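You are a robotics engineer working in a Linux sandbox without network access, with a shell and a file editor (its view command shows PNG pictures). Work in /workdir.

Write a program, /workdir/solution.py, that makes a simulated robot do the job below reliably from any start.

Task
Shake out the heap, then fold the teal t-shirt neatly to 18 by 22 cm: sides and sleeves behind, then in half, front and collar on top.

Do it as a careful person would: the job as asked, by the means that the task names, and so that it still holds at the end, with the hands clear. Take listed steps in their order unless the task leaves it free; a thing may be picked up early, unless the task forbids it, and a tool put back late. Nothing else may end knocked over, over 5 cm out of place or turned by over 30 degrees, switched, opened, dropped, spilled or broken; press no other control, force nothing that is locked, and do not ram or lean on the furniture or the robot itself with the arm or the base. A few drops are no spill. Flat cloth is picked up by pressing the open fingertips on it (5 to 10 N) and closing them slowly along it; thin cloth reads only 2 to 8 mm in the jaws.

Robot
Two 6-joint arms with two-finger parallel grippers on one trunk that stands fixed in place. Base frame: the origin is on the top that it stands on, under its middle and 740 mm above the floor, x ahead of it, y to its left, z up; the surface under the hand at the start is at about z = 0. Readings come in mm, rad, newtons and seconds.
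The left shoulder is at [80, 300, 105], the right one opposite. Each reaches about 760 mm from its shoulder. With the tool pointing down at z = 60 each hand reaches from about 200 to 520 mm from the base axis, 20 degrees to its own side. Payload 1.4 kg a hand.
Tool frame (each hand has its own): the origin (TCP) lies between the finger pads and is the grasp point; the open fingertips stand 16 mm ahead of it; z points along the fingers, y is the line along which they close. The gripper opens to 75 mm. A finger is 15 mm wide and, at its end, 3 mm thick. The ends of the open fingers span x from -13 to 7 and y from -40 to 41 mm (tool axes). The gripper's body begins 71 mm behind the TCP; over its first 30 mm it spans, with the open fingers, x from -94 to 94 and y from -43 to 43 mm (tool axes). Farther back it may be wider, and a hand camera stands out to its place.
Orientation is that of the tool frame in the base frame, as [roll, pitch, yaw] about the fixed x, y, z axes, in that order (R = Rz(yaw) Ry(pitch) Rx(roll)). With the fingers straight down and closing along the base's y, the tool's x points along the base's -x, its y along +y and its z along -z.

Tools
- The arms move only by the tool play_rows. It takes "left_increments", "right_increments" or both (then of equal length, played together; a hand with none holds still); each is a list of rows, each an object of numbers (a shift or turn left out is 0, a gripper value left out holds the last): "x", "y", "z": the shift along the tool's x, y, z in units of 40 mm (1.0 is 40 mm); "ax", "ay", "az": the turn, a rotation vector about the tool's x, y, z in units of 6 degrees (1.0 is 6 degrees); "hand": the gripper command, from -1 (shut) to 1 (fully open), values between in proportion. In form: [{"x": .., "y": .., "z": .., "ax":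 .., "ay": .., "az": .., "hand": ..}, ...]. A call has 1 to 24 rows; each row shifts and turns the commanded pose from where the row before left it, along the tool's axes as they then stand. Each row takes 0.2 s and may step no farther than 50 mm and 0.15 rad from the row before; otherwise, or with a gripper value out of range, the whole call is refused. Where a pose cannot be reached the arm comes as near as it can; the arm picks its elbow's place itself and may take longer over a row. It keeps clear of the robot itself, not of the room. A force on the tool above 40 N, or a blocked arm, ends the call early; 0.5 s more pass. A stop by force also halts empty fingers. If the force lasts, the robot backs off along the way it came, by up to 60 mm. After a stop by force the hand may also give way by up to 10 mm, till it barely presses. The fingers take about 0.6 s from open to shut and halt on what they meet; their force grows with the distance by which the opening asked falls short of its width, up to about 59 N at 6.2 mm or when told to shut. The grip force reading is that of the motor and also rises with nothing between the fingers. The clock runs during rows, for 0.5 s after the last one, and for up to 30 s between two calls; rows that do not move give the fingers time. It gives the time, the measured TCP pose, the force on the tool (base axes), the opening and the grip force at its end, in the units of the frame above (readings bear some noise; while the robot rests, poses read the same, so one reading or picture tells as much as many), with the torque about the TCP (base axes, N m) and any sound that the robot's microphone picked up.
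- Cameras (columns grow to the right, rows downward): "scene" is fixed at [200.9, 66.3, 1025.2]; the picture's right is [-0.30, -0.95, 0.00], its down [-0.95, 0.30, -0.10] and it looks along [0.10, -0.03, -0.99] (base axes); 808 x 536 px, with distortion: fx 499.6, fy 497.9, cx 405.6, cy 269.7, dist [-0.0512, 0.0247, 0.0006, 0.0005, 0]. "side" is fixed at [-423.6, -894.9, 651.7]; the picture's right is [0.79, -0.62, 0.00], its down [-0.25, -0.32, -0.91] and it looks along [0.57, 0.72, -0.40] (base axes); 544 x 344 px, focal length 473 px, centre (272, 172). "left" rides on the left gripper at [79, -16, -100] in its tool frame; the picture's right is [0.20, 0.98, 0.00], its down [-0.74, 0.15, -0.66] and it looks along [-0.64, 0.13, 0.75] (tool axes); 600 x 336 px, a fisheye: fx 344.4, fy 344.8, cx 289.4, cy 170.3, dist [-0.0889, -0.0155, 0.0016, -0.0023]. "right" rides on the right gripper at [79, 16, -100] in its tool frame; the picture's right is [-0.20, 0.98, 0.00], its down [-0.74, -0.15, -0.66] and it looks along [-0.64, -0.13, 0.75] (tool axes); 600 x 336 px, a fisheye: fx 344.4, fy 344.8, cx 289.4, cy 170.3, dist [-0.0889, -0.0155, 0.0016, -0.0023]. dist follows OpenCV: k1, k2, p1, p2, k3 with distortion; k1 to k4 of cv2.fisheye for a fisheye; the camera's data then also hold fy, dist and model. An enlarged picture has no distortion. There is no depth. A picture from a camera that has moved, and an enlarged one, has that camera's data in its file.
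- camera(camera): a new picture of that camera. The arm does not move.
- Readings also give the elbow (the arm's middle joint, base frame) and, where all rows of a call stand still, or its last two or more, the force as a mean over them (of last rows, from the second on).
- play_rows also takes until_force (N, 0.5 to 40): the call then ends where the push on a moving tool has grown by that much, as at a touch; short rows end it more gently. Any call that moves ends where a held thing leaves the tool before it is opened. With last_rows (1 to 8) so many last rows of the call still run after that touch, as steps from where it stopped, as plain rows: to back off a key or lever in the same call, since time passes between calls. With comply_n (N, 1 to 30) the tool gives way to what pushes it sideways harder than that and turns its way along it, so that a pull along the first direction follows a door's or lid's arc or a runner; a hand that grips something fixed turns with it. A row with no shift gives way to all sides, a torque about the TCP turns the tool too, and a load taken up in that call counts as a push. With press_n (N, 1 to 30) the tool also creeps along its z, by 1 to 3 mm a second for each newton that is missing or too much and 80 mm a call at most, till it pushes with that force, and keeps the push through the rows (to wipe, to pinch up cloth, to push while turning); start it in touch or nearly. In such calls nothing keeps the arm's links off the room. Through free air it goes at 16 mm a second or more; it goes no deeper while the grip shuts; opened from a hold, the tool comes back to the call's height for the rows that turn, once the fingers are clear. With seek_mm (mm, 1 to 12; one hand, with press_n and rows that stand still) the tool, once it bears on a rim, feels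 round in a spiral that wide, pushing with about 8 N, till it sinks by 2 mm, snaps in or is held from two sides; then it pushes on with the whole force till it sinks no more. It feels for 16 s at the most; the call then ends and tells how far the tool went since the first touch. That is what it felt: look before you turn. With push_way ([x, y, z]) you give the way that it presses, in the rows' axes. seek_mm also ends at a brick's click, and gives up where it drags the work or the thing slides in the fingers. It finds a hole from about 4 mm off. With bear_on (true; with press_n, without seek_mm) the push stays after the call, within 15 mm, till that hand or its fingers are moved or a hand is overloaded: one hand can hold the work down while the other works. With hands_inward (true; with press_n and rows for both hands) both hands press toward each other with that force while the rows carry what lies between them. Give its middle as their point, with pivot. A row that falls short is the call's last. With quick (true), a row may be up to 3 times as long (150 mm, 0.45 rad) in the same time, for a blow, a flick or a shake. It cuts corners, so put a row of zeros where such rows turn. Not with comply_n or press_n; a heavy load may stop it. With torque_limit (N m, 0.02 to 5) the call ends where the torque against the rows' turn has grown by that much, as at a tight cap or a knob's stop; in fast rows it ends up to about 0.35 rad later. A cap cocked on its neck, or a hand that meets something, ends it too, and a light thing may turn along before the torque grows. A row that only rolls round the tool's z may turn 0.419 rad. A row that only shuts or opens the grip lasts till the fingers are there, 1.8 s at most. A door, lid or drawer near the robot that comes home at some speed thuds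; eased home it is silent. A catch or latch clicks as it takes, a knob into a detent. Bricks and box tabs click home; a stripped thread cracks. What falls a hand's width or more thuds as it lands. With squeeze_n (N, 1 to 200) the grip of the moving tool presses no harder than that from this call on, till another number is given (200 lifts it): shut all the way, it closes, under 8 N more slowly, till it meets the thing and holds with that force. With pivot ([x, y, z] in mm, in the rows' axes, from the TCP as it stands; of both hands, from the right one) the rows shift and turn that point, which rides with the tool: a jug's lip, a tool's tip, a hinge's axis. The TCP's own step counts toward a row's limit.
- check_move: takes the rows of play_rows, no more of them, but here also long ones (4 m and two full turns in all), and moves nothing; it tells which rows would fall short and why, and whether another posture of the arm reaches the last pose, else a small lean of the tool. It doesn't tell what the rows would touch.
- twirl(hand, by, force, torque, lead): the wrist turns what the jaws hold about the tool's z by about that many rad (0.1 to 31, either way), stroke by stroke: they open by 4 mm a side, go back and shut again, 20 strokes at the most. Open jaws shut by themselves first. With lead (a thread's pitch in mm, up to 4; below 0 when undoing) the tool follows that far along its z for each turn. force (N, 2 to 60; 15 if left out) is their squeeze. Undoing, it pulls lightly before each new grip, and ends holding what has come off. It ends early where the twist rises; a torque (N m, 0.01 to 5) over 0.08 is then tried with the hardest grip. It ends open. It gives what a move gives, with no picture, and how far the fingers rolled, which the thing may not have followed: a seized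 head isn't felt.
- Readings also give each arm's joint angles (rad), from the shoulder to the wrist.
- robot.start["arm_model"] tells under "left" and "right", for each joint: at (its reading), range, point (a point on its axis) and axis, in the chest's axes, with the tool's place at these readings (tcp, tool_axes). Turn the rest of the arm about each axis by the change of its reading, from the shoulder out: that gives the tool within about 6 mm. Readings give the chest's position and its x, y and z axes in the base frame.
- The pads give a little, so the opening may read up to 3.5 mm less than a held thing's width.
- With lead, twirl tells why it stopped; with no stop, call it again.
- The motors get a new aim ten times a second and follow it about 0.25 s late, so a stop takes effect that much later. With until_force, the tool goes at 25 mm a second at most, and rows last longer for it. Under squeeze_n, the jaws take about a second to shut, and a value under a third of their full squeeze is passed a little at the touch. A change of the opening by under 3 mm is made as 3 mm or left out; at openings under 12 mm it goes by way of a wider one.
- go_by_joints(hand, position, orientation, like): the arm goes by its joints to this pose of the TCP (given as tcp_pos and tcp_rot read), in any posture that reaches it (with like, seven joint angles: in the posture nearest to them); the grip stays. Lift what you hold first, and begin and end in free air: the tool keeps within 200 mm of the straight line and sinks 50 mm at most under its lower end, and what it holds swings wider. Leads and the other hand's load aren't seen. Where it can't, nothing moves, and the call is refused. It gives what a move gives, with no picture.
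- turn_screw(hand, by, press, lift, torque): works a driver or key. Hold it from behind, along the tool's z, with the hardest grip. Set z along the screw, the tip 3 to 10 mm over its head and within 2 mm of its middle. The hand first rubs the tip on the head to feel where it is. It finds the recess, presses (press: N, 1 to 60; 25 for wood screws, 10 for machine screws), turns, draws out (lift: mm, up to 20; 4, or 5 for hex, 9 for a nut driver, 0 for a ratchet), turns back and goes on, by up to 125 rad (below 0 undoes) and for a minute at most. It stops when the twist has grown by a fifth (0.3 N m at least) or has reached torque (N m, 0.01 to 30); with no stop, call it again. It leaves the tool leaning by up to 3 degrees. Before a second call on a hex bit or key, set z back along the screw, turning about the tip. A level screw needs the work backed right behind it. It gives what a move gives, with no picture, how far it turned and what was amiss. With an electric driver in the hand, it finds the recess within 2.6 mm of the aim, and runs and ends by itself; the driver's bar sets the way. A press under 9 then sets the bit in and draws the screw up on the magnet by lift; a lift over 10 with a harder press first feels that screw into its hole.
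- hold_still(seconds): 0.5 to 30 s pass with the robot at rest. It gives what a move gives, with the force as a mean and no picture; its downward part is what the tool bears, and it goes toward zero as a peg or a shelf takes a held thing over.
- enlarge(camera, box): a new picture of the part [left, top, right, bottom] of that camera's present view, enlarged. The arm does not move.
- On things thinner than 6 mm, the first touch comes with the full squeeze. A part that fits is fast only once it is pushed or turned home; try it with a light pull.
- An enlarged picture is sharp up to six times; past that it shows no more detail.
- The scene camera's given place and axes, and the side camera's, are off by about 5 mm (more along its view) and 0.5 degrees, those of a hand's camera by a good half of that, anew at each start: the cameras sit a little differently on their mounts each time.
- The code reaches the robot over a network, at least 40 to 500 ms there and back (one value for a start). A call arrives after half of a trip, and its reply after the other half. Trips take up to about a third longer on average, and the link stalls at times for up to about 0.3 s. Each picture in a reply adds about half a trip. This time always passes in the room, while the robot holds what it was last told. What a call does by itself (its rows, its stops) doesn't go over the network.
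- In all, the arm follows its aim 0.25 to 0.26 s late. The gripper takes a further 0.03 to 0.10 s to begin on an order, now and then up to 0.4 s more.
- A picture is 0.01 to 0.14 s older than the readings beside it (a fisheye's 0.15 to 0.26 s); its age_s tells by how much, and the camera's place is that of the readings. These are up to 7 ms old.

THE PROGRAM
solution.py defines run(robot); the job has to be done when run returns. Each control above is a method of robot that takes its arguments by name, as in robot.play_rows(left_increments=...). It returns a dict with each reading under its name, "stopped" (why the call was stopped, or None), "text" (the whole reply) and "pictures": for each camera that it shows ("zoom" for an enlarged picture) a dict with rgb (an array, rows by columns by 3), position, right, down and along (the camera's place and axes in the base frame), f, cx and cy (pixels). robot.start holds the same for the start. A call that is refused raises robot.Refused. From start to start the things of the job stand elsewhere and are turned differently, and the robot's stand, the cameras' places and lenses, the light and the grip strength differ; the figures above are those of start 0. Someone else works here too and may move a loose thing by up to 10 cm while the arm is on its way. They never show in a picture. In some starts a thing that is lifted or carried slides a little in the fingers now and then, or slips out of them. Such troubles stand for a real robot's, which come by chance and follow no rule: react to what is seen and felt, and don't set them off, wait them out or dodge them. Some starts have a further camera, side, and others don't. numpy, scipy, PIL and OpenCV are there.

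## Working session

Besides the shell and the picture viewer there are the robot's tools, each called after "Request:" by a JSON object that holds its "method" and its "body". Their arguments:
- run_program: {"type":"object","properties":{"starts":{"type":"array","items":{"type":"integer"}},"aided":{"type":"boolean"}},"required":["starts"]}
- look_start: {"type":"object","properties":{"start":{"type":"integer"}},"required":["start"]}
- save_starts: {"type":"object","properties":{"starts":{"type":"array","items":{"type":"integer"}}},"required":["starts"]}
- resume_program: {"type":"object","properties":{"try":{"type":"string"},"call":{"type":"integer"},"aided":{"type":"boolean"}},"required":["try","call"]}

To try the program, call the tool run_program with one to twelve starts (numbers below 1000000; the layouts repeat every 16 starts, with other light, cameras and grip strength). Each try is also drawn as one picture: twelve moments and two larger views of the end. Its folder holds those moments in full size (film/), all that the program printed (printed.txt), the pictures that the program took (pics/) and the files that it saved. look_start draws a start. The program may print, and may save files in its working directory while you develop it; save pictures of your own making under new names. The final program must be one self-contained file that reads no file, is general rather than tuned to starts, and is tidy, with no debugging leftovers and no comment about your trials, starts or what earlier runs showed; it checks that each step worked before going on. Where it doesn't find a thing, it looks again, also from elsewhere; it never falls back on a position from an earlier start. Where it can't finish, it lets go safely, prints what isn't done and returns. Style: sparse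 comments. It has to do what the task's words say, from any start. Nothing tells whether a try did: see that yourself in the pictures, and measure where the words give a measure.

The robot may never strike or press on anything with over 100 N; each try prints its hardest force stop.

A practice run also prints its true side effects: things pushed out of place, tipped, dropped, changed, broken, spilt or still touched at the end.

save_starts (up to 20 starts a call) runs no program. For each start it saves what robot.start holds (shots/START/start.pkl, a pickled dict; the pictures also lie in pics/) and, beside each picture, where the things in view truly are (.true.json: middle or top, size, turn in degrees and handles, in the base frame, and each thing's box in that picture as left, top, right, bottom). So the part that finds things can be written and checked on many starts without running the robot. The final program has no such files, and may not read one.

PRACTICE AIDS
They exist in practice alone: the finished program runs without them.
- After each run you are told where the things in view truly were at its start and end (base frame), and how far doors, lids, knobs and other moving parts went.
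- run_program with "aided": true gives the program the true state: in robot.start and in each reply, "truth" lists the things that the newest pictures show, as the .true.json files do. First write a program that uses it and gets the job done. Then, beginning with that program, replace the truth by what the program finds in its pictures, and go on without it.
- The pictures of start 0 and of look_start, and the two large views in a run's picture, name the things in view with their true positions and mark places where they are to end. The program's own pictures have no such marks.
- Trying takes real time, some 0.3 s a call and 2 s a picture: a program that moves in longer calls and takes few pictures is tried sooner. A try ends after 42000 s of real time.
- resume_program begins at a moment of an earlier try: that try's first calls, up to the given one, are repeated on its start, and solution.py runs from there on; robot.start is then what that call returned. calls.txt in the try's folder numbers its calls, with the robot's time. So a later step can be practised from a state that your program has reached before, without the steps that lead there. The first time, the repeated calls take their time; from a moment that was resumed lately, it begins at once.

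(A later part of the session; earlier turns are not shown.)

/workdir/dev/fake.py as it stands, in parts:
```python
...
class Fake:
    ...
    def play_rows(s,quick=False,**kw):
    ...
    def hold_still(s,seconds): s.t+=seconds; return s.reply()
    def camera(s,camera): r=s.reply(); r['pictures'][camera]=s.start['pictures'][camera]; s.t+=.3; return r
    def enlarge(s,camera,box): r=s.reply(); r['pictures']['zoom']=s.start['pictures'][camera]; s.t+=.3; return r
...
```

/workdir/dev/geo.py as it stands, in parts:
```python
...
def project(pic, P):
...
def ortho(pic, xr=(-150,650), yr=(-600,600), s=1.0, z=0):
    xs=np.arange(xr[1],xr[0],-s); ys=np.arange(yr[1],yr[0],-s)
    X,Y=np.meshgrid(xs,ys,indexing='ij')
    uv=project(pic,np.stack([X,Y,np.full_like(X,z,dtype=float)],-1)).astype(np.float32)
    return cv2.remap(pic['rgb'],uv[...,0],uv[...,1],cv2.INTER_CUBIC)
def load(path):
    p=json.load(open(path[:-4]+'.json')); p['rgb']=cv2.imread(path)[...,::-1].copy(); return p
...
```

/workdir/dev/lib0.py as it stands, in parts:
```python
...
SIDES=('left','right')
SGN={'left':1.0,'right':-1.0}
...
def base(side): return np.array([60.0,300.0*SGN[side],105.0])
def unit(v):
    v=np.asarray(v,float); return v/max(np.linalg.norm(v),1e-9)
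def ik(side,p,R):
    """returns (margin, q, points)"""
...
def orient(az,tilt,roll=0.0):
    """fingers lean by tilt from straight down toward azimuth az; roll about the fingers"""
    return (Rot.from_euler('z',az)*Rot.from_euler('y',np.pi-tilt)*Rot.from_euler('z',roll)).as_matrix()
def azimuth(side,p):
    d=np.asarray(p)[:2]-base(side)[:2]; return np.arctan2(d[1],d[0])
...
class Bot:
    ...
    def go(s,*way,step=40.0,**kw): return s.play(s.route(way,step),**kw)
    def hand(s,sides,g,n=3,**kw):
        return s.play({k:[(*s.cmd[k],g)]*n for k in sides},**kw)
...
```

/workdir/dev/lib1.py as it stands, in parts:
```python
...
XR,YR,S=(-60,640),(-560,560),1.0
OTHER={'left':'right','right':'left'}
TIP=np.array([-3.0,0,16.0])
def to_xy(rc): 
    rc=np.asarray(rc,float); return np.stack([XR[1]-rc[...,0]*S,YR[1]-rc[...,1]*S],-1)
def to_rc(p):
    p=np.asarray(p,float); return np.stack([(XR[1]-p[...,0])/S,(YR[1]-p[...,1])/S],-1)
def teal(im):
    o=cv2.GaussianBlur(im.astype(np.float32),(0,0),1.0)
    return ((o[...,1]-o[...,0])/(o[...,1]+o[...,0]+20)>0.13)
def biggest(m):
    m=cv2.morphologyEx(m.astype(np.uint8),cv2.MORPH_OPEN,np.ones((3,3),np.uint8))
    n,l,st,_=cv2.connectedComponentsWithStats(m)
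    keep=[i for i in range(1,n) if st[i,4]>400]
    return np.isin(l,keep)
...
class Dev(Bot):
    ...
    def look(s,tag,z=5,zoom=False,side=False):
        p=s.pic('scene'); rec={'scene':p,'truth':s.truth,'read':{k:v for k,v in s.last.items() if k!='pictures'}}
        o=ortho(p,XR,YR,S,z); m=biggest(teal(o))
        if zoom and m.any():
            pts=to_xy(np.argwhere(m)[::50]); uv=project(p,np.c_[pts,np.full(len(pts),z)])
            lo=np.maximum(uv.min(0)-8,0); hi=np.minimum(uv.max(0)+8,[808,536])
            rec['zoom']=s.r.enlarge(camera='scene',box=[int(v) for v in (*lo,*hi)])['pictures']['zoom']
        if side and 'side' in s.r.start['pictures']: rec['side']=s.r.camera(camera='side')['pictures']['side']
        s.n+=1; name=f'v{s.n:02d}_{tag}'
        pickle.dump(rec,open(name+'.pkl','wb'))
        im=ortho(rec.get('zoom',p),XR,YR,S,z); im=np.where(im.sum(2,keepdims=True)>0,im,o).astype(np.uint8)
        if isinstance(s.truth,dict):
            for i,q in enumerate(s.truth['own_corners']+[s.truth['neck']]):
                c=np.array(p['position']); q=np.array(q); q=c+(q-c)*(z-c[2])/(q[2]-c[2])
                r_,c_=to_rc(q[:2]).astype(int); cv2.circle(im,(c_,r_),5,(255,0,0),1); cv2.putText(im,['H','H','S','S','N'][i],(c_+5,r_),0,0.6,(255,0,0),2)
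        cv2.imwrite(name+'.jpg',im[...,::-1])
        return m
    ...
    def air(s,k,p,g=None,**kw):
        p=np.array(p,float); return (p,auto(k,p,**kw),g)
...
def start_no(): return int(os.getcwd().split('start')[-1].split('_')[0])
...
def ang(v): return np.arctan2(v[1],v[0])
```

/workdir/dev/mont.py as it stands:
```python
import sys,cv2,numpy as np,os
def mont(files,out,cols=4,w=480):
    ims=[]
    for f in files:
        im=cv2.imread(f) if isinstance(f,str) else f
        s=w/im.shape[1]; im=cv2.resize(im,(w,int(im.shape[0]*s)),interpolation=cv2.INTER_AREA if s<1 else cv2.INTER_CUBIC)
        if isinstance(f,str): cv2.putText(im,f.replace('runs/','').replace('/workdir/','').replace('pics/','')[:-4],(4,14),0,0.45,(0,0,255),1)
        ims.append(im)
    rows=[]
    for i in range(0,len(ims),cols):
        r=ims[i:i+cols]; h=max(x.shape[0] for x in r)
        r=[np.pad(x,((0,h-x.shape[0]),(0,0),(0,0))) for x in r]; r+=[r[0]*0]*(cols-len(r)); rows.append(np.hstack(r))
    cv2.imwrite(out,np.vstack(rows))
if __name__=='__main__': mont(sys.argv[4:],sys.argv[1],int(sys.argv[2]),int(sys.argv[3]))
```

View /workdir/dev/m.png

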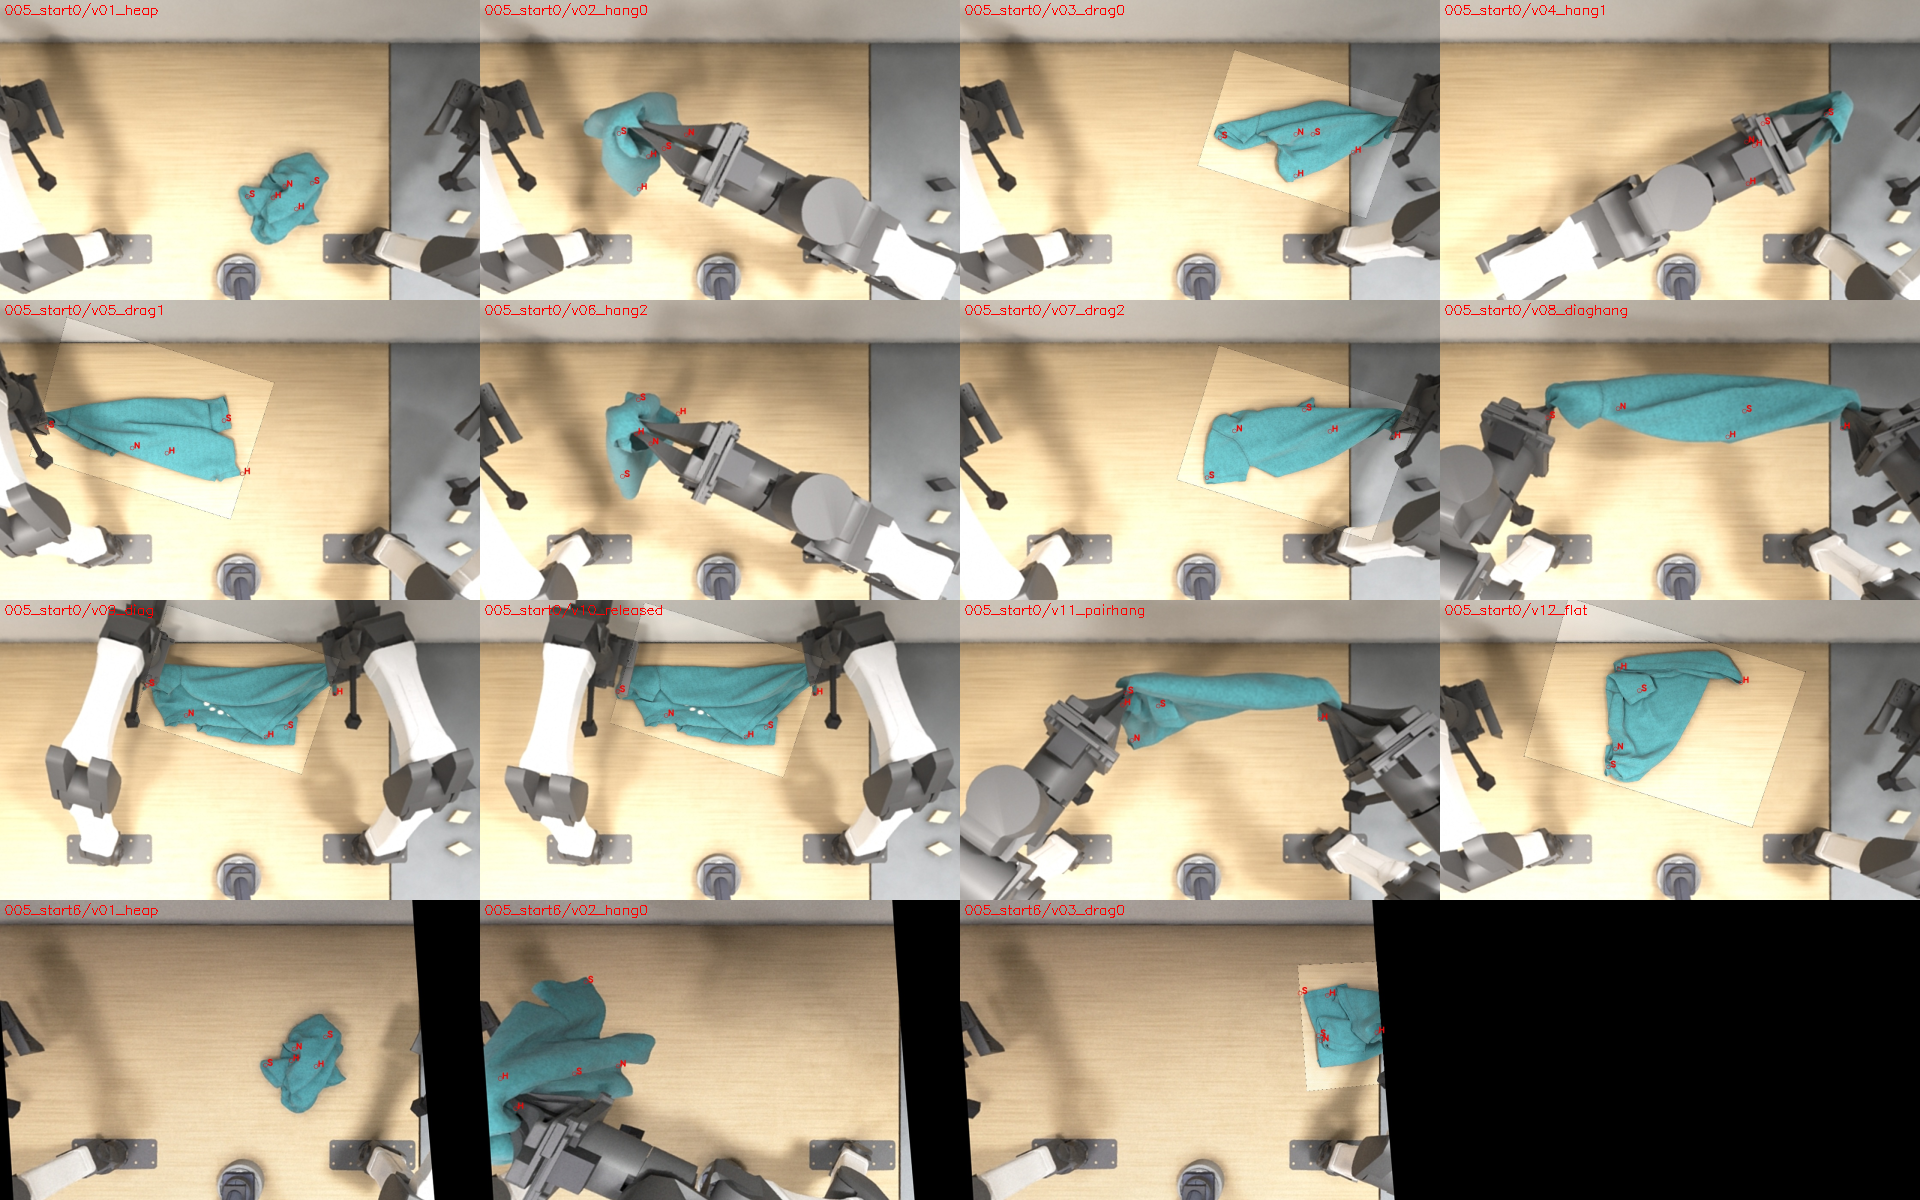

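```bash
cd /workdir; python3 -c "
import pickle,cv2,sys
sys.path.insert(0,'dev')
from mont import mont
ims=[pickle.load(open('runs/005_start0/'+n+'.pkl','rb'))['zoom']['rgb'][...,::-1].copy() for n in ('v05_drag1','v07_drag2','v09_diag','v12_flat')]
mont(ims,'dev/m.png',2,808)
ims=[pickle.load(open('runs/005_start0/'+n+'.pkl','rb'))['side']['rgb'][...,::-1].copy() for n in ('v04_hang1','v06_hang2','v08_diaghang','v11_pairhang')]
mont(ims+['runs/005_start2/pics/'+f for f in sorted(__import__('os').listdir('runs/005_start2/pics')) if f.endswith('side.png')],'dev/m2.png',3,544)
"; cat runs/005_start0/calls.txt | tr '\n' ';' | cut -c1-900
```

```text
1 1.7 s play_rows;2 2.0 s camera;3 6.1 s play_rows;4 7.1 s play_rows;5 14.7 s play_rows;6 19.5 s play_rows;7 21.4 s play_rows;8 21.7 s camera;9 22.3 s camera;10 28.0 s play_rows;11 28.3 s camera;12 28.9 s enlarge;13 33.7 s play_rows;14 35.1 s play_rows;15 38.4 s play_rows;16 43.0 s play_rows;17 45.1 s play_rows;18 45.5 s camera;19 46.1 s camera;20 51.8 s play_rows;21 52.1 s camera;22 52.7 s enlarge;23 56.9 s play_rows;24 58.4 s play_rows;25 61.8 s play_rows;26 66.0 s play_rows;27 67.9 s play_rows;28 68.2 s camera;29 68.8 s camera;30 74.5 s play_rows;31 74.9 s camera;32 75.5 s enlarge;33 79.5 s play_rows;34 80.9 s play_rows;35 88.5 s play_rows;36 92.4 s play_rows;37 94.3 s play_rows;38 94.6 s camera;39 95.2 s camera;40 99.2 s play_rows;41 99.5 s camera;42 100.1 s enlarge;43 102.0 s play_rows;44 103.3 s play_rows;45 103.6 s camera;46 104.2 s enlarge;47 107.1 s play_rows;48 108.5 s play_row
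```

View /workdir/dev/m.png

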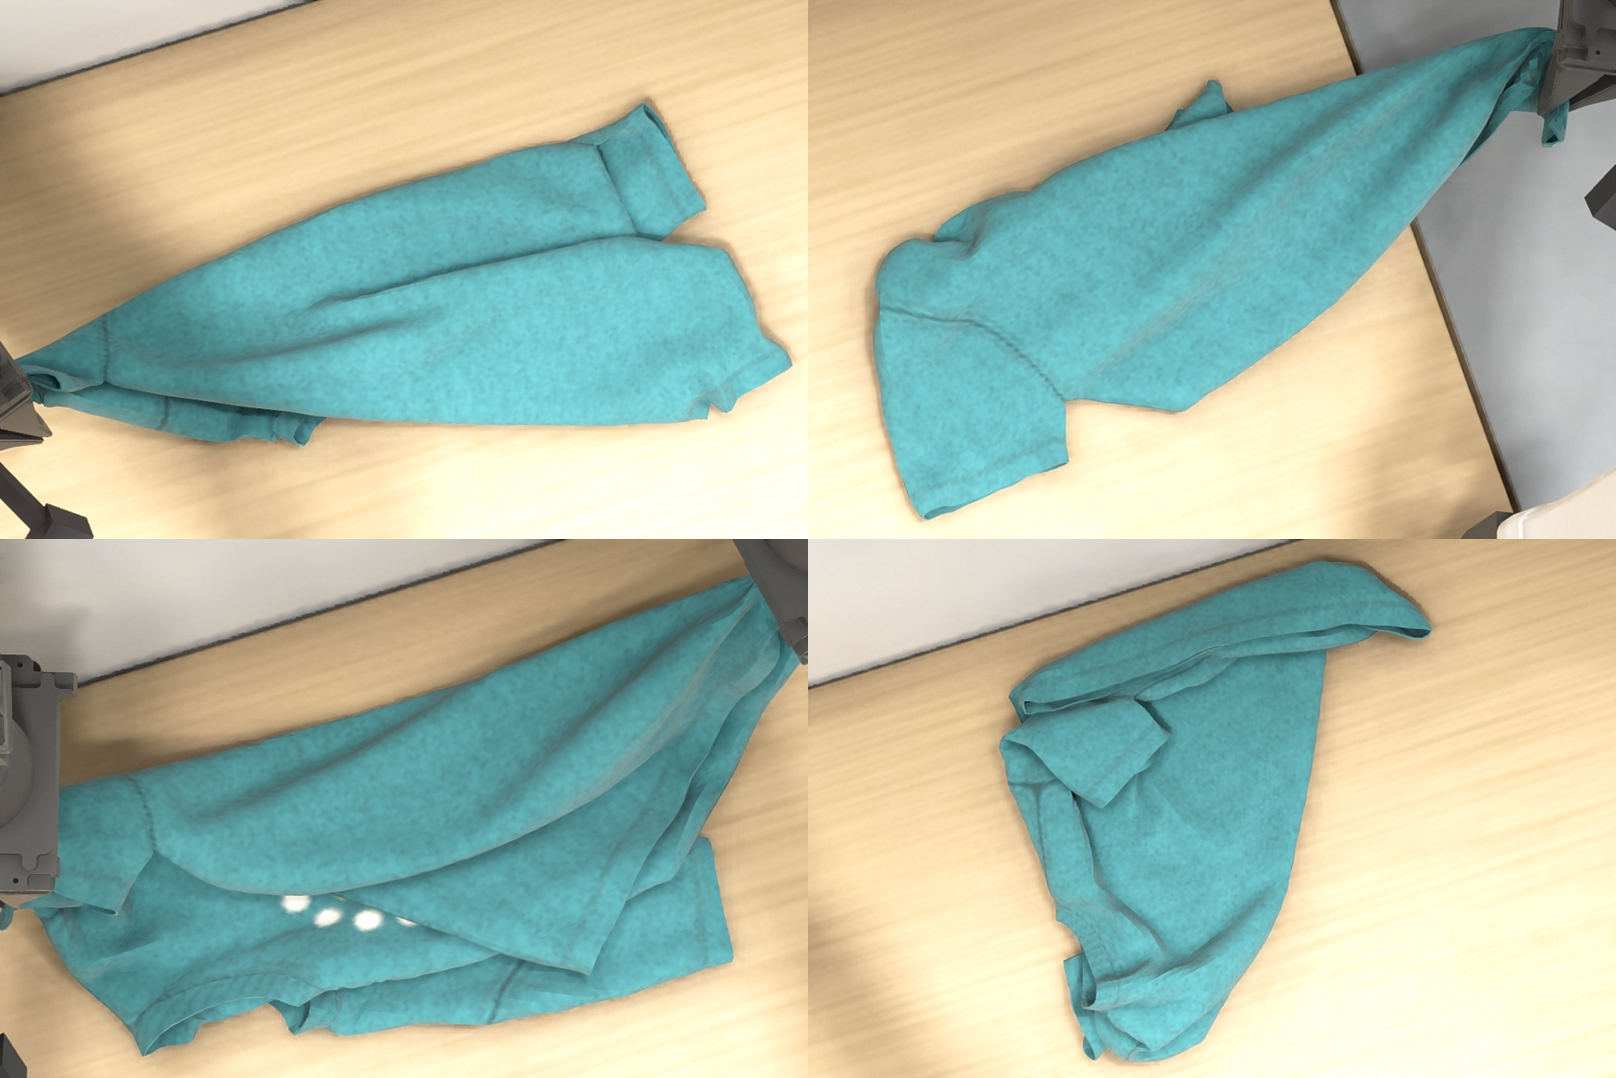

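```bash
cd /workdir; python3 -c "
import pickle,sys
sys.path.insert(0,'dev')
from lib1 import *
r=pickle.load(open('runs/005_start0/v09_diag.pkl','rb'))['read']
for k in SIDES:
    R=Rot.from_euler('xyz',r[k+'_tcp_rot']).as_matrix(); m,q,pt=ik(k,r[k+'_tcp_pos'],R); print(k,np.round(q,2),{a:np.round(b,2) for a,b in pt.items()})
for n in ('v01_heap','v05_drag1','v07_drag2','v12_flat'):
    d=pickle.load(open('runs/005_start0/'+n+'.pkl','rb')); m=biggest(teal(ortho(d['scene'],XR,YR,1,15))); print(n,m.sum(),d['truth']['lies_open'],m.sum()/d['truth']['lies_open'])
"
cat > solution.py <<'EOF'
import sys,re; sys.path.insert(0,'/workdir/dev')
from lib1 import *
def rows(p,R,path):
    out=[]
    for p2,R2 in path:
        d=R.T@(p2-p)/40; w=Rot.from_matrix(R.T@R2).as_rotvec()/np.radians(6)
        out.append(dict(zip(('x','y','z','ax','ay','az'),map(float,np.r_[d,w])))); p,R=p2,R2
    return out
def run(robot):
    b=Dev(robot); f=open('map.txt','w'); k='right'
    b.go({k:b.air(k,[300,-300,140]),'left':b.air('left',[290,400,170])})
    for tilt in (0,20):
      for y in (-400,-300,-240,-180,-120,-60,0,60,120,180):
        line=[]
        for az in (-90,-45,0,45,90,135,180):
            R=orient(np.radians(az),np.radians(tilt)); R0=orient(np.radians(az)/2,np.radians(tilt))
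            xs=np.arange(280,19,-12.5)
            path=[(np.array([290,min(y,-100),100.]),R0),(np.array([290,y,20.]),R)]+[(np.array([x,y,20.]),R) for x in xs]
            t=robot.check_move(right_increments=rows(*b.cmd[k],path))['text']
            m=re.search(r'row (\d+)',t)
            if m and 'fall short' in t:
                i=int(m.group(1))-3; why=t.split(':')[2].strip() if t.count(':')>1 else t
                line.append('%4d%s'%(xs[i] if i>=0 else 999,'B' if 'body' in t else 'J' if 'joint' in why else '?'))
                if 'body' not in t and 'joint' not in why: print(t,file=open('odd.txt','a'))
            else: line.append('  ok ')
        print(tilt,'%5d'%y,*line,file=f,flush=True)
EOF
```

```text
left [-0.27  0.48  1.32  1.21 -0.01  0.01] {'E': array([196.21, 262.53, 339.5 ]), 'J': array([439.44, 195.61, 343.72]), 'W': array([448.97, 192.99, 270.38]), 'x0': array([-0.96,  0.26, -0.13]), 'l': array([ 0.13, -0.04, -0.99])}
right [0.26 0.5  1.3  1.23 0.   0.01] {'E': array([ 200.45, -262.17,  337.28]), 'J': array([ 444.02, -196.57,  342.47]), 'W': array([ 452.72, -194.23,  269.02]), 'x0': array([-0.96, -0.26, -0.12]), 'l': array([ 0.12,  0.03, -0.99])}
v01_heap 25200 0.19 132631.57894736843
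v05_drag1 54357 0.38 143044.73684210525
v07_drag2 52428 0.37 141697.2972972973
v12_flat 54578 0.4 136445.0
```

Request:
{"method": "run_program", "body": {"starts": [0]}}

```text
start 0: the program ran to its end; ended at 48 s after 141 calls; force stops 0; side effects: none; picture: runs/006_start0/film.png
truly, at the start (base frame, mm): teal t-shirt middle [184.0, -113.0, 32.0], its own corners (two of the hem, then the upper outer ends) [[152.0, -132.0, 2.0], [178.0, -78.0, 1.0], [181.0, -18.0, 1.0], [213.0, -169.0, 1.0]], the middle of its top edge [205.0, -95.0, 61.0], 19% lying open; black diamond middle [210.0, -517.0, 17.0], turned -106.0 degrees; beige diamond middle [135.0, -517.0, 8.0], turned -68.0 degrees; gold diamond middle [210.0, -602.0, 13.0], turned -64.0 degrees; black diamond middle [135.0, -602.0, 17.0], turned -111.0 degrees; beige diamond middle [60.0, -517.0, 8.0], turned -94.0 degrees
truly, at the end (base frame, mm): teal t-shirt middle [184.0, -113.0, 32.0], its own corners (two of the hem, then the upper outer ends) [[152.0, -132.0, 2.0], [178.0, -78.0, 1.0], [181.0, -18.0, 1.0], [213.0, -169.0, 1.0]], the middle of its top edge [205.0, -95.0, 61.0], 19% lying open; black diamond middle [210.0, -517.0, 17.0], turned -106.0 degrees; beige diamond middle [135.0, -517.0, 8.0], turned -68.0 degrees; gold diamond middle [210.0, -602.0, 13.0], turned -64.0 degrees; black diamond middle [135.0, -602.0, 17.0], turned -111.0 degrees
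```

```bash
cd /workdir; cat runs/006_start0/map.txt; cut -c1-220 runs/006_start0/odd.txt | sed 's/[0-9]\+/N/g' | sort | uniq -c | sort -rn | head -5
```

```text
0  -400  142B  167B  117B  142B  180B  999J  999J
0  -300  180B  155B  217B  180B  180B  999J  999J
0  -240  180B  167B  130B  205B  155B  180B  999J
0  -180  192J  142B  105B  155B  142B  142B  999J
0  -120  999J   80B   ok    ok    67B   55B  999J
0   -60  999J   80J   55B   80B   92B  117B  999J
0     0  999J  105J   92B   80B   92B  130B  999J
0    60  999J  117J   55B   80B   55B   80B  117B
0   120  999J  130J   ok   999J  999J   80B   ok 
0   180  999J  999J  999J  999J  999J  999J  999J
20  -400  155B  205B  130B  155B  280J  999J  999J
20  -300  180B  180B  255B  167B  180B  999J  999J
20  -240  192J  167B  142B  230B  167B  999J  999J
20  -180  999J  142B  117B  217B  142B  142B  999J
20  -120  999J  130J   ok    ok   130B   ok   999J
20   -60  999J  142J  130B   80B   80B   42B  999J
20     0  999J  167J  155B   92B   92B  105B  999J
20    60  999J  180J   67B  130B   80B   80B  999J
20   120  999J  205J   ok    ok    55B   ok   999J
20   180  999J  999J  117?  142B  142B  999J  999J
      1 right hand would fall short: row N, N, N, N, N, N, N, N (row N: the arm would meet the other arm; short by N.N mm and N.N rad; no clear posture reaches the last pose from here)
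```

```bash
cd /workdir; cat > dev/lib2.py <<'EOF'
import os, pickle, time
import numpy as np, cv2
from scipy.spatial.transform import Rotation as Rot
from lib0 import ik, orient, azimuth, base, unit, SIDES, SGN
from lib1 import XR,YR,S,OTHER,TIP,to_xy,to_rc,teal,biggest,ang,start_no
from geo import project, ortho
WALL=[548.0]
BODY=np.array([[94,0,-85],[30,43,-85],[30,-43,-85],[-94,43,-85],[-94,-43,-85],[79,0,-110]],float)
def margin(side,p,R):
    m,q,pt=ik(side,p,R); pts=BODY@R.T+p
    motor=pt['W']-pt['x0']*80
    front=max(pts[:,0].max()+10,motor[0]+32,p[0]+25)
    low=pts[:,2]<170
    m=min(m,(WALL[0]-front)/100,(pts[:,2].min()-25)/100+0.1,pt['E'][0]/100+1.7)
    if low.any():
        m=min(m,(np.hypot(*pts[low,:2].T).min()-62)/100+0.08,(np.hypot(*(pts[low,:2]-base(side)[:2]).T).min()-85)/100+0.08)
    return m,q
def lean(side,p,R,need=0.07):
    """R leant in the arm's plane as little as makes the pose reachable"""
    a=azimuth(side,p); n=np.array([np.sin(a),-np.cos(a),0]); best=None
    for t in sorted(np.arange(-0.8,2.2,0.04),key=abs):
        Q=Rot.from_rotvec(n*t).as_matrix()@R; m=margin(side,p,Q)[0]
        if m>=need: return Q
        if best is None or m>best[0]+0.004: best=(m,Q)
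    return best[1]
def down_pose(side,xy,close,free=0.5):
    best=None
    for dc in np.linspace(-free,free,5):
      for az in (close+dc-np.pi/2,close+dc+np.pi/2):
        for t in np.radians([0,7,14,21,28,34,-7,-14,-21,-28,-34]):
            R=orient(az,t); p=np.array([*xy,0.])-R@TIP
            m,q=margin(side,p,R); m=min(m,ik(side,p+[0,0,50],R)[0])
            cost=abs(t)+0.15*abs(q[5])+1.5*abs(dc)+20*max(0,0.1-m)
            if best is None or cost<best[0]: best=(cost,R,m)
    return best[1],best[2],best[0]
class Bot:
    n=0
    def __init__(s,robot):
        s.r=robot; s.last=robot.start; s.cmd={}; s.t0=time.time(); s.truth=None; s.f=open('log.txt','w')
        if 'left_tcp_pos' not in s.last: s.last=robot.hold_still(seconds=0.5)
        for k in SIDES: s.sync(k)
    def log(s,*a): print(*a,file=s.f,flush=True)
    def pos(s,k): return np.array(s.last[k+'_tcp_pos'])
    def rot(s,k): return Rot.from_euler('xyz',s.last[k+'_tcp_rot']).as_matrix()
    def sync(s,k): s.cmd[k]=(s.pos(k),s.rot(k))
    def gap(s,k): return s.last[k+'_opening']
    def play(s,paths,tag='',**kw):
        n=max(len(v) for v in paths.values())
        for i in range(0,n,24):
            args={}; big=False
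            for k,path in paths.items():
                rows=[]; p,R=s.cmd[k]
                for j in range(i,min(i+24,n)):
                    p2,R2,g=path[min(j,len(path)-1)]
                    d=R.T@(p2-p); w=Rot.from_matrix(R.T@R2).as_rotvec()
                    d*=min(1,148/(np.linalg.norm(d)+1e-9)); w*=min(1,0.44/(np.linalg.norm(w)+1e-9))
                    big|=np.linalg.norm(d)>49.5 or np.linalg.norm(w)>0.148
                    row=dict(zip(('x','y','z','ax','ay','az'),map(float,np.round(np.r_[d/40,w/np.radians(6)],5))))
                    if g is not None: row['hand']=float(g)
                    rows.append(row); p,R=p+R@d,R@Rot.from_rotvec(w).as_matrix()
                s.cmd[k]=(p,R); args[k+'_increments']=rows
            s.last=r=s.r.play_rows(**args,**kw,**({'quick':True} if big else {}))
            odd=[l for l in r['text'].split('\n') if not l.startswith(('left_','right_','chest','clock','stops so')) and 'joints allow' not in l]
            if odd: s.log('   !',odd)
            for k in SIDES:
                if r['stopped'] or (k in paths and 'press_n' in kw) or any(l.startswith(k+' hand out') for l in odd): s.sync(k)
            if r['stopped']: break
        s.say(f'{tag}({n})'); return r
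    def route(s,way,step=70.0,turn=0.22):
        """way: list of {side:(p,R,grip)} with an optional 'n' (rows) or 'step'"""
        sides=[k for k in SIDES if any(k in w for w in way)]; out={k:[] for k in sides}; cur={k:s.cmd[k] for k in sides}
        for w in way:
            seg={}
            for k in sides:
                p,R,g=w.get(k,(*cur[k],None)); seg[k]=(np.asarray(p,float)-cur[k][0],Rot.from_matrix(cur[k][1].T@R).as_rotvec(),g)
            n=w.get('n') or max(1,int(np.ceil(max(max(np.linalg.norm(d)/w.get('step',step),np.linalg.norm(v)/turn) for d,v,g in seg.values()))))
            for k,(d,v,g) in seg.items():
                p0,R0=cur[k]
                for t in np.arange(1,n+1)/n:
                    p=p0+d*t; R=R0@Rot.from_rotvec(v*t).as_matrix()
                    out[k].append((p,R if t==1 or not d.any() else lean(k,p,R,0.02),g))
                cur[k]=out[k][-1][:2]
        return out
    def go(s,*way,tag='',step=70.0,**kw): return s.play(s.route(way,step),tag,**kw)
    def air(s,k,p,g=None,tilt=0.0,roll=0.0):
        p=np.array(p,float); return (p,lean(k,p,orient(azimuth(k,p),tilt,roll),0.1),g)
    def park(s,k,g=None): return s.air(k,[290,410*SGN[k],180],g)
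    def say(s,tag=''):
        r=s.last
        s.log(f"[{r['clock']:.1f}|{time.time()-s.t0:.0f}] {tag}",' | '.join(f"{k[0]} {np.round(s.pos(k)).astype(int)} e{np.round(s.pos(k)-s.cmd[k][0]).astype(int)} F{np.round(r[k+'_force']).astype(int)} o{r[k+'_opening']} f{r[k+'_finger_force']:.0f}" for k in SIDES))
    def look(s,tag,z=8,zoom=False,extra=()):
        r=s.r.camera(camera='scene'); p=r['pictures']['scene']
        for t in r.get('truth') or []:
            if 'shirt' in t['name']: s.truth=t
        rec={'scene':p,'truth':s.truth,'read':{k:v for k,v in s.last.items() if k!='pictures'}}
        o=ortho(p,XR,YR,S,z); m=biggest(teal(o))
        if zoom and m.any():
            pts=to_xy(np.argwhere(m)[::50]); uv=project(p,np.c_[pts,np.full(len(pts),z)])
            lo=np.maximum(uv.min(0)-8,0); hi=np.minimum(uv.max(0)+8,[808,536])
            rec['zoom']=s.r.enlarge(camera='scene',box=[int(v) for v in (*lo,*hi)])['pictures']['zoom']
        for c in extra:
            if c in s.r.start['pictures']: rec[c]=s.r.camera(camera=c)['pictures'][c]
        s.n+=1; name=f'v{s.n:02d}_{tag}'
        pickle.dump(rec,open(name+'.pkl','wb'))
        im=ortho(rec.get('zoom',p),XR,YR,S,z); im=np.where(im.sum(2,keepdims=True)>0,im,o).astype(np.uint8)
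        if s.truth:
            t=s.truth; s.log('   ',name,'area',m.sum(),'open',t['lies_open'],'top',t['top_z'],np.array(t['own_corners']+[t['neck']]).astype(int).tolist())
            for i,q in enumerate(t['own_corners']+[t['neck']]):
                c=np.array(p['position']); q=np.array(q); q=c+(q-c)*(z-c[2])/(q[2]-c[2])
                r_,c_=to_rc(q[:2]).astype(int); cv2.circle(im,(c_,r_),5,(255,0,0),1); cv2.putText(im,'HHSSN'[i],(c_+5,r_),0,0.7,(255,0,0),2)
        s.im=im; s.name=name; cv2.imwrite(name+'.jpg',im[...,::-1])
        return m
    def mark(s,xy,close=None,w=50):
        c=to_rc(xy)[::-1]; d=np.array([-np.sin(close),-np.cos(close)])*w/2
        cv2.line(s.im,tuple((c-d).astype(int)),tuple((c+d).astype(int)),(255,255,0),3); cv2.imwrite(s.name+'.jpg',s.im[...,::-1])
    def pinch(s,targets,width=50,press=5,hover=90,style=0,before=()):
        g=width/37.5-1; w1={};w2={'step':50};w3={'n':2}
        for k,(xy,c) in targets.items():
            R,m,_=down_pose(k,xy,c); p=np.array([*xy,0])-R@TIP
            if m<0.03: s.log('poor pose',k,xy,m)
            s.mark(xy,ang(R[:,1]),width)
            w1[k]=(p+[0,0,hover],lean(k,p+[0,0,hover],R,0.03),g); w2[k]=(p+[0,0,22],R,None); w3[k]=(p+[0,0,-press],R,None)
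        paths=s.route([*before,w1,w2,w3])
        if style==0:
            s.play(paths,'pressed'); s.play({k:[(*s.cmd[k],-1.0)] for k in targets},'shut')
        elif style==1:
            s.play(paths,'pressed'); s.play({k:[(s.cmd[k][0]+[0,0,0.6*(i+1)],s.cmd[k][1],v) for i,v in enumerate([*np.linspace(g,-1,5)[1:],-1])] for k in targets},'shut')
        else:
            for k in paths: p,R,_=paths[k][-1]; paths[k]+=[(p+[0,0,0.6*i],R,None if i<1 else -1.0) for i in range(5)]
            s.play(paths,'press+shut')
def inward(m,tip,r=45):
    pts=to_xy(np.argwhere(m)); return unit(pts[np.hypot(*(pts-tip).T)<r].mean(0)-tip)
def outline(m):
    return max(cv2.findContours(m.astype(np.uint8),cv2.RETR_EXTERNAL,cv2.CHAIN_APPROX_NONE)[0],key=len)[:,0,::-1]
def lobe_of(m):
    c=outline(m); v=cv2.GaussianBlur(m.astype(np.float32),(0,0),35)[c[:,0],c[:,1]]
    tip=to_xy(c[np.argmin(v)]); return tip,inward(m,tip)
def tail_of(m,hand):
    c=outline(m); pts=to_xy(c); d=np.hypot(*(pts-hand).T)
    d-=150*cv2.GaussianBlur(m.astype(np.float32),(0,0),15)[c[:,0],c[:,1]]
    d[(pts[:,1]-hand[1])*np.sign(hand[1])>0]=-1e3
    tip=pts[np.argmax(d)]; return tip,inward(m,tip)
def hanging_corner(m,A,B):
    c=outline(m); pts=to_xy(c); u=unit(B-A); n=np.array([-u[1],u[0]]); d=np.abs((pts-A)@n); t=(pts-(A+B)/2)@u
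    v=d+0.35*np.abs(t)-200*cv2.GaussianBlur(m.astype(np.float32),(0,0),15)[c[:,0],c[:,1]]
    v[d<0.6*d.max()]=-1e3
    i=np.argmax(v); return pts[i],inward(m,pts[i]),t[i]
EOF
cat > solution.py <<'EOF'
import sys; sys.path.insert(0,'/workdir/dev')
from lib2 import *
def shake(w,n=2,amp=110):
    low={k:(v[0]+[0,0,-amp],v[1],None) for k,v in w.items() if k in SIDES}
    return [dict(low,n=1),dict({k:w[k] for k in low},n=1)]*n
def both(b,x,D,z,g=None,**kw): return dict({k:b.air(k,[x,SGN[k]*D,z],g) for k in SIDES},**kw)
def stretch(b,D,x,z,most):
    while D<most:
        T=(b.last['left_force'][1]-b.last['right_force'][1])/2; e=2*D-(b.pos('left')[1]-b.pos('right')[1]); b.log('tension',D,round(T,1),round(e,1))
        if e>16: break
        D+=12; b.go(both(b,x,D,z),tag='stretch')
    return (b.pos('left')[1]-b.pos('right')[1])/2
def run(robot):
    b=Bot(robot); no=start_no(); style=[0,2,4,6,9,14].index(no)%3
    b.go({k:b.park(k) for k in SIDES})
    m=b.look('heap',z=15); tip,inw=lobe_of(m)
    k='left' if tip[1]>0 else 'right'
    b.pinch({k:(tip+inw*15,ang(inw)+np.pi/2)},width=50,style=style)
    for cyc in range(3):
        sg=SGN[k]; o=OTHER[k]; p=b.cmd[k][0]
        w1={k:b.air(k,[max(p[0],200),p[1]*0.8,170])}; w2={k:b.air(k,[260,-40*sg,380])}; w3={k:b.air(k,[260,-200*sg,540])}
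        if cyc:
            w1[o]=b.air(o,[280,-300*sg,200]); w2[o]=b.air(o,[290,-330*sg,260],1.0); w3[o]=b.park(o)
        b.go(w1,w2,w3,*shake({k:w3[k]}),dict(n=2),tag='up')
        b.go({k:b.air(k,[260,-200*sg,480])},{k:b.air(k,[270,60*sg,270])},{k:b.air(k,[280,310*sg,100])},step=60,tag='drag')
        m=b.look(f'drag{cyc}',zoom=True)
        tip,inw=tail_of(m,b.pos(k)[:2]); L=np.linalg.norm(np.r_[tip+inw*15,0]-b.pos(k)); b.log('length',L)
        b.pinch({o:(tip+inw*15,ang(inw)+np.pi/2)},width=45,style=style)
        k=o
        if L>390: break
    for rep in range(3):
        D=L/2-5; p={k:b.cmd[k][0] for k in SIDES}
        w={k:b.air(k,[max(p[k][0],230),p[k][1],130]) for k in SIDES}
        b.go(w,both(b,330,D-15,280),both(b,330,D,430),tag='two up')
        D=stretch(b,D,330,430,240)
        x0=60+np.sqrt(max(185**2-(300-D)**2,90**2))
        top=both(b,330,D,430)
        b.go(*shake(top),dict(n=1),both(b,x0,D,370,step=50),both(b,x0+10,D,290,n=1),both(b,380,D,130,step=50),both(b,440,D,60,step=40),tag='lay')
        m=b.look(f'lay{rep}',zoom=True)
        C=np.array(b.truth['own_corners']); near=[int(np.argmin(np.linalg.norm(C-b.pos(k),axis=1))) for k in SIDES]
        if b.truth['lies_open']>0.6 or rep==2: break
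        tip,inw,t=hanging_corner(m,b.pos('right')[:2],b.pos('left')[:2]); free='left' if t>0 else 'right'
        L=min(np.linalg.norm(np.r_[tip+inw*15,0]-b.pos(OTHER[free])),430)
        b.go({free:(*b.cmd[free],0.2)},tag='let go')
        b.pinch({free:(tip+inw*15,ang(inw)+np.pi/2)},width=40,style=style,before=[{free:b.air(free,b.cmd[free][0]+[-20,30*SGN[free],80])}])
    b.go({k:(*b.cmd[k],0.2) for k in SIDES},tag='let go')
    b.go(both(b,420,D+40,150,1.0),{k:b.park(k) for k in SIDES},tag='park')
    m=b.look('open',zoom=True)
    C=np.array(b.truth['own_corners'])[:2,:2]; C=C[np.argsort(-C[:,1])]; T={}
    for k,c in zip(SIDES,C):
        inw=inward(m,c); T[k]=(c+inw*20,ang(inw)+np.pi/2)
    b.pinch(T,width=40,style=style)
    D=120; p={k:b.cmd[k][0] for k in SIDES}
    b.go({k:b.air(k,[max(p[k][0],230),p[k][1],130]) for k in SIDES},both(b,330,D,300),both(b,330,D,480),tag='hem up')
    D=stretch(b,D,330,480,180)
    top=both(b,330,D,480)
    if no in (0,2,4): way=[both(b,140,D,440,step=50),both(b,150,D,350,n=2),both(b,380,D,110,step=50),both(b,470,D,35,step=40)]
    else: way=[both(b,490,D,440,step=50),both(b,480,D,350,n=2),both(b,230,D,110,step=50),both(b,120,D,30,step=40)]
    b.go(*shake(top),dict(n=1),*way,tag='lay')
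    b.look('laid')
    b.go({k:(*b.cmd[k],0.2) for k in SIDES},tag='let go')
    b.go({k:b.air(k,b.cmd[k][0]+[0,25*SGN[k],90]) for k in SIDES},{k:b.park(k,1.0) for k in SIDES},tag='park')
    b.look('flat',zoom=True,extra=['side'])
EOF
python3 dev/fake.py 0 6 2>&1 | cut -c1-170; grep -v area /tmp/fake/x_start6/log.txt | cut -c1-110 | grep -v "tension\|stretch"
```

```text
[1.3|0] (3) l [290 410 180] e[0 0 0] F[0 0 0] o75 f0 | r [ 290 -410  180] e[0 0 0] F[0 0 0] o75 f0
[4.5|0] pressed(11) l [290 410 180] e[0 0 0] F[0 0 0] o75 f0 | r [251 -66  11] e[0 0 0] F[0 0 0] o50.0 f0
[5.4|0] shut(1) l [290 410 180] e[0 0 0] F[0 0 0] o75 f0 | r [251 -66  11] e[0 0 0] F[0 0 0] o4 f0
[9.7|0] up(18) l [290 410 180] e[0 0 0] F[0 0 0] o75 f0 | r [260 200 540] e[0 0 0] F[0 0 0] o4 f0
[13.2|0] drag(14) l [290 410 180] e[0 0 0] F[0 0 0] o75 f0 | r [ 280 -310  100] e[0 0 0] F[0 0 0] o4 f0
length 268.5699842903132
[17.7|0] pressed(16) l [253 -60  11] e[0 0 0] F[0 0 0] o45.0 f0 | r [ 280 -310  100] e[0 0 0] F[0 0 0] o4 f0
[18.6|0] shut(1) l [253 -60  11] e[0 0 0] F[0 0 0] o4 f0 | r [ 280 -310  100] e[0 0 0] F[0 0 0] o4 f0
[23.3|0] up(20) l [ 260 -200  540] e[0 0 0] F[0 0 0] o4 f0 | r [ 290 -410  180] e[0 0 0] F[0 0 0] o75.0 f0
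[26.8|0] drag(14) l [280 310 100] e[0 0 0] F[0 0 0] o4 f0 | r [ 290 -410  180] e[0 0 0] F[0 0 0] o75.0 f0
length 550.2754252964749
[30.7|1] pressed(13) l [280 310 100] e[0 0 0] F[0 0 0] o4 f0 | r [ 226 -231   11] e[0 0 0] F[0 0 0] o45.0 f0
[31.6|1] shut(1) l [280 310 100] e[0 0 0] F[0 0 0] o4 f0 | r [ 226 -231   11] e[0 0 0] F[0 0 0] o4 f0
[34.5|1] two up(11) l [330 270 430] e[0 0 0] F[0 0 0] o4 f0 | r [ 330 -270  430] e[0 0 0] F[0 0 0] o4 f0
[38.6|1] lay(17) l [440 270  60] e[0 0 0] F[0 0 0] o4 f0 | r [ 440 -270   60] e[0 0 0] F[0 0 0] o4 f0
[40.1|1] let go(1) l [440 270  60] e[0 0 0] F[0 0 0] o4 f0 | r [ 440 -270   60] e[0 0 0] F[0 0 0] o45.0 f0
[43.0|1] pressed(11) l [440 270  60] e[0 0 0] F[0 0 0] o4 f0 | r [ 159 -143   11] e[0 0 0] F[0 0 0] o40.0 f0
[43.9|1] shut(1) l [440 270  60] e[0 0 0] F[0 0 0] o4 f0 | r [ 159 -143   11] e[0 0 0] F[0 0 0] o4 f0
[46.4|1] two up(9) l [330 210 430] e[0 0 0] F[0 0 0] o4 f0 | r [ 330 -210  430] e[0 0 0] F[0 0 0] o4 f0
[53.2|1] lay(17) l [440 246  60] e[0 0 0] F[0 0 0] o4 f0 | r [ 440 -246   60] e[0 0 0] F[0 0 0] o4 f0
[54.7|1] let go(1) l [440 246  60] e[0 0 0] F[0 0 0] o4 f0 | r [ 440 -246   60] e[0 0 0] F[0 0 0] o45.0 f0
[57.6|1] pressed(11) l [440 246  60] e[0 0 0] F[0 0 0] o4 f0 | r [ 159 -143   11] e[0 0 0] F[0 0 0] o40.0 f0
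[58.5|1] shut(1) l [440 246  60] e[0 0 0] F[0 0 0] o4 f0 | r [ 159 -143   11] e[0 0 0] F[0 0 0] o4 f0
[61.0|1] two up(9) l [330 210 430] e[0 0 0] F[0 0 0] o4 f0 | r [ 330 -210  430] e[0 0 0] F[0 0 0] o4 f0
[67.8|1] lay(17) l [440 246  60] e[0 0 0] F[0 0 0] o4 f0 | r [ 440 -246   60] e[0 0 0] F[0 0 0] o4 f0
[69.3|1] let go(1) l [440 246  60] e[0 0 0] F[0 0 0] o45.0 f0 | r [ 440 -246   60] e[0 0 0] F[0 0 0] o45.0 f0
[71.0|1] park(5) l [290 410 180] e[0 0 0] F[0 0 0] o75.0 f0 | r [ 290 -410  180] e[0 0 0] F[0 0 0] o75.0 f0
[75.5|1] pressed(16) l [ 258 -130   10] e[0 0 0] F[0 0 0] o40.0 f0 | r [ 249 -161   11] e[0 0 0] F[0 0 0] o40.
[76.4|1] shut(1) l [ 258 -130   10] e[0 0 0] F[0 0 0] o4 f0 | r [ 249 -161   11] e[0 0 0] F[0 0 0] o4 f0
[79.9|1] hem up(14) l [330 120 480] e[0 0 0] F[0 0 0] o4 f0 | r [ 330 -120  480] e[0 0 0] F[0 0 0] o4 f0
[89.5|2] lay(22) l [120 180  30] e[0 0 0] F[0 0 0] o4 f0 | r [ 120 -180   30] e[0 0 0] F[0 0 0] o4 f0
[90.7|2] let go(1) l [120 180  30] e[0 0 0] F[0 0 0] o45.0 f0 | r [ 120 -180   30] e[0 0 0] F[0 0 0] o45.0 f0
[93.4|2] park(10) l [290 410 180] e[0 0 0] F[0 0 0] o75.0 f0 | r [ 290 -410  180] e[0 0 0] F[0 0 0] o75.0 f0
```

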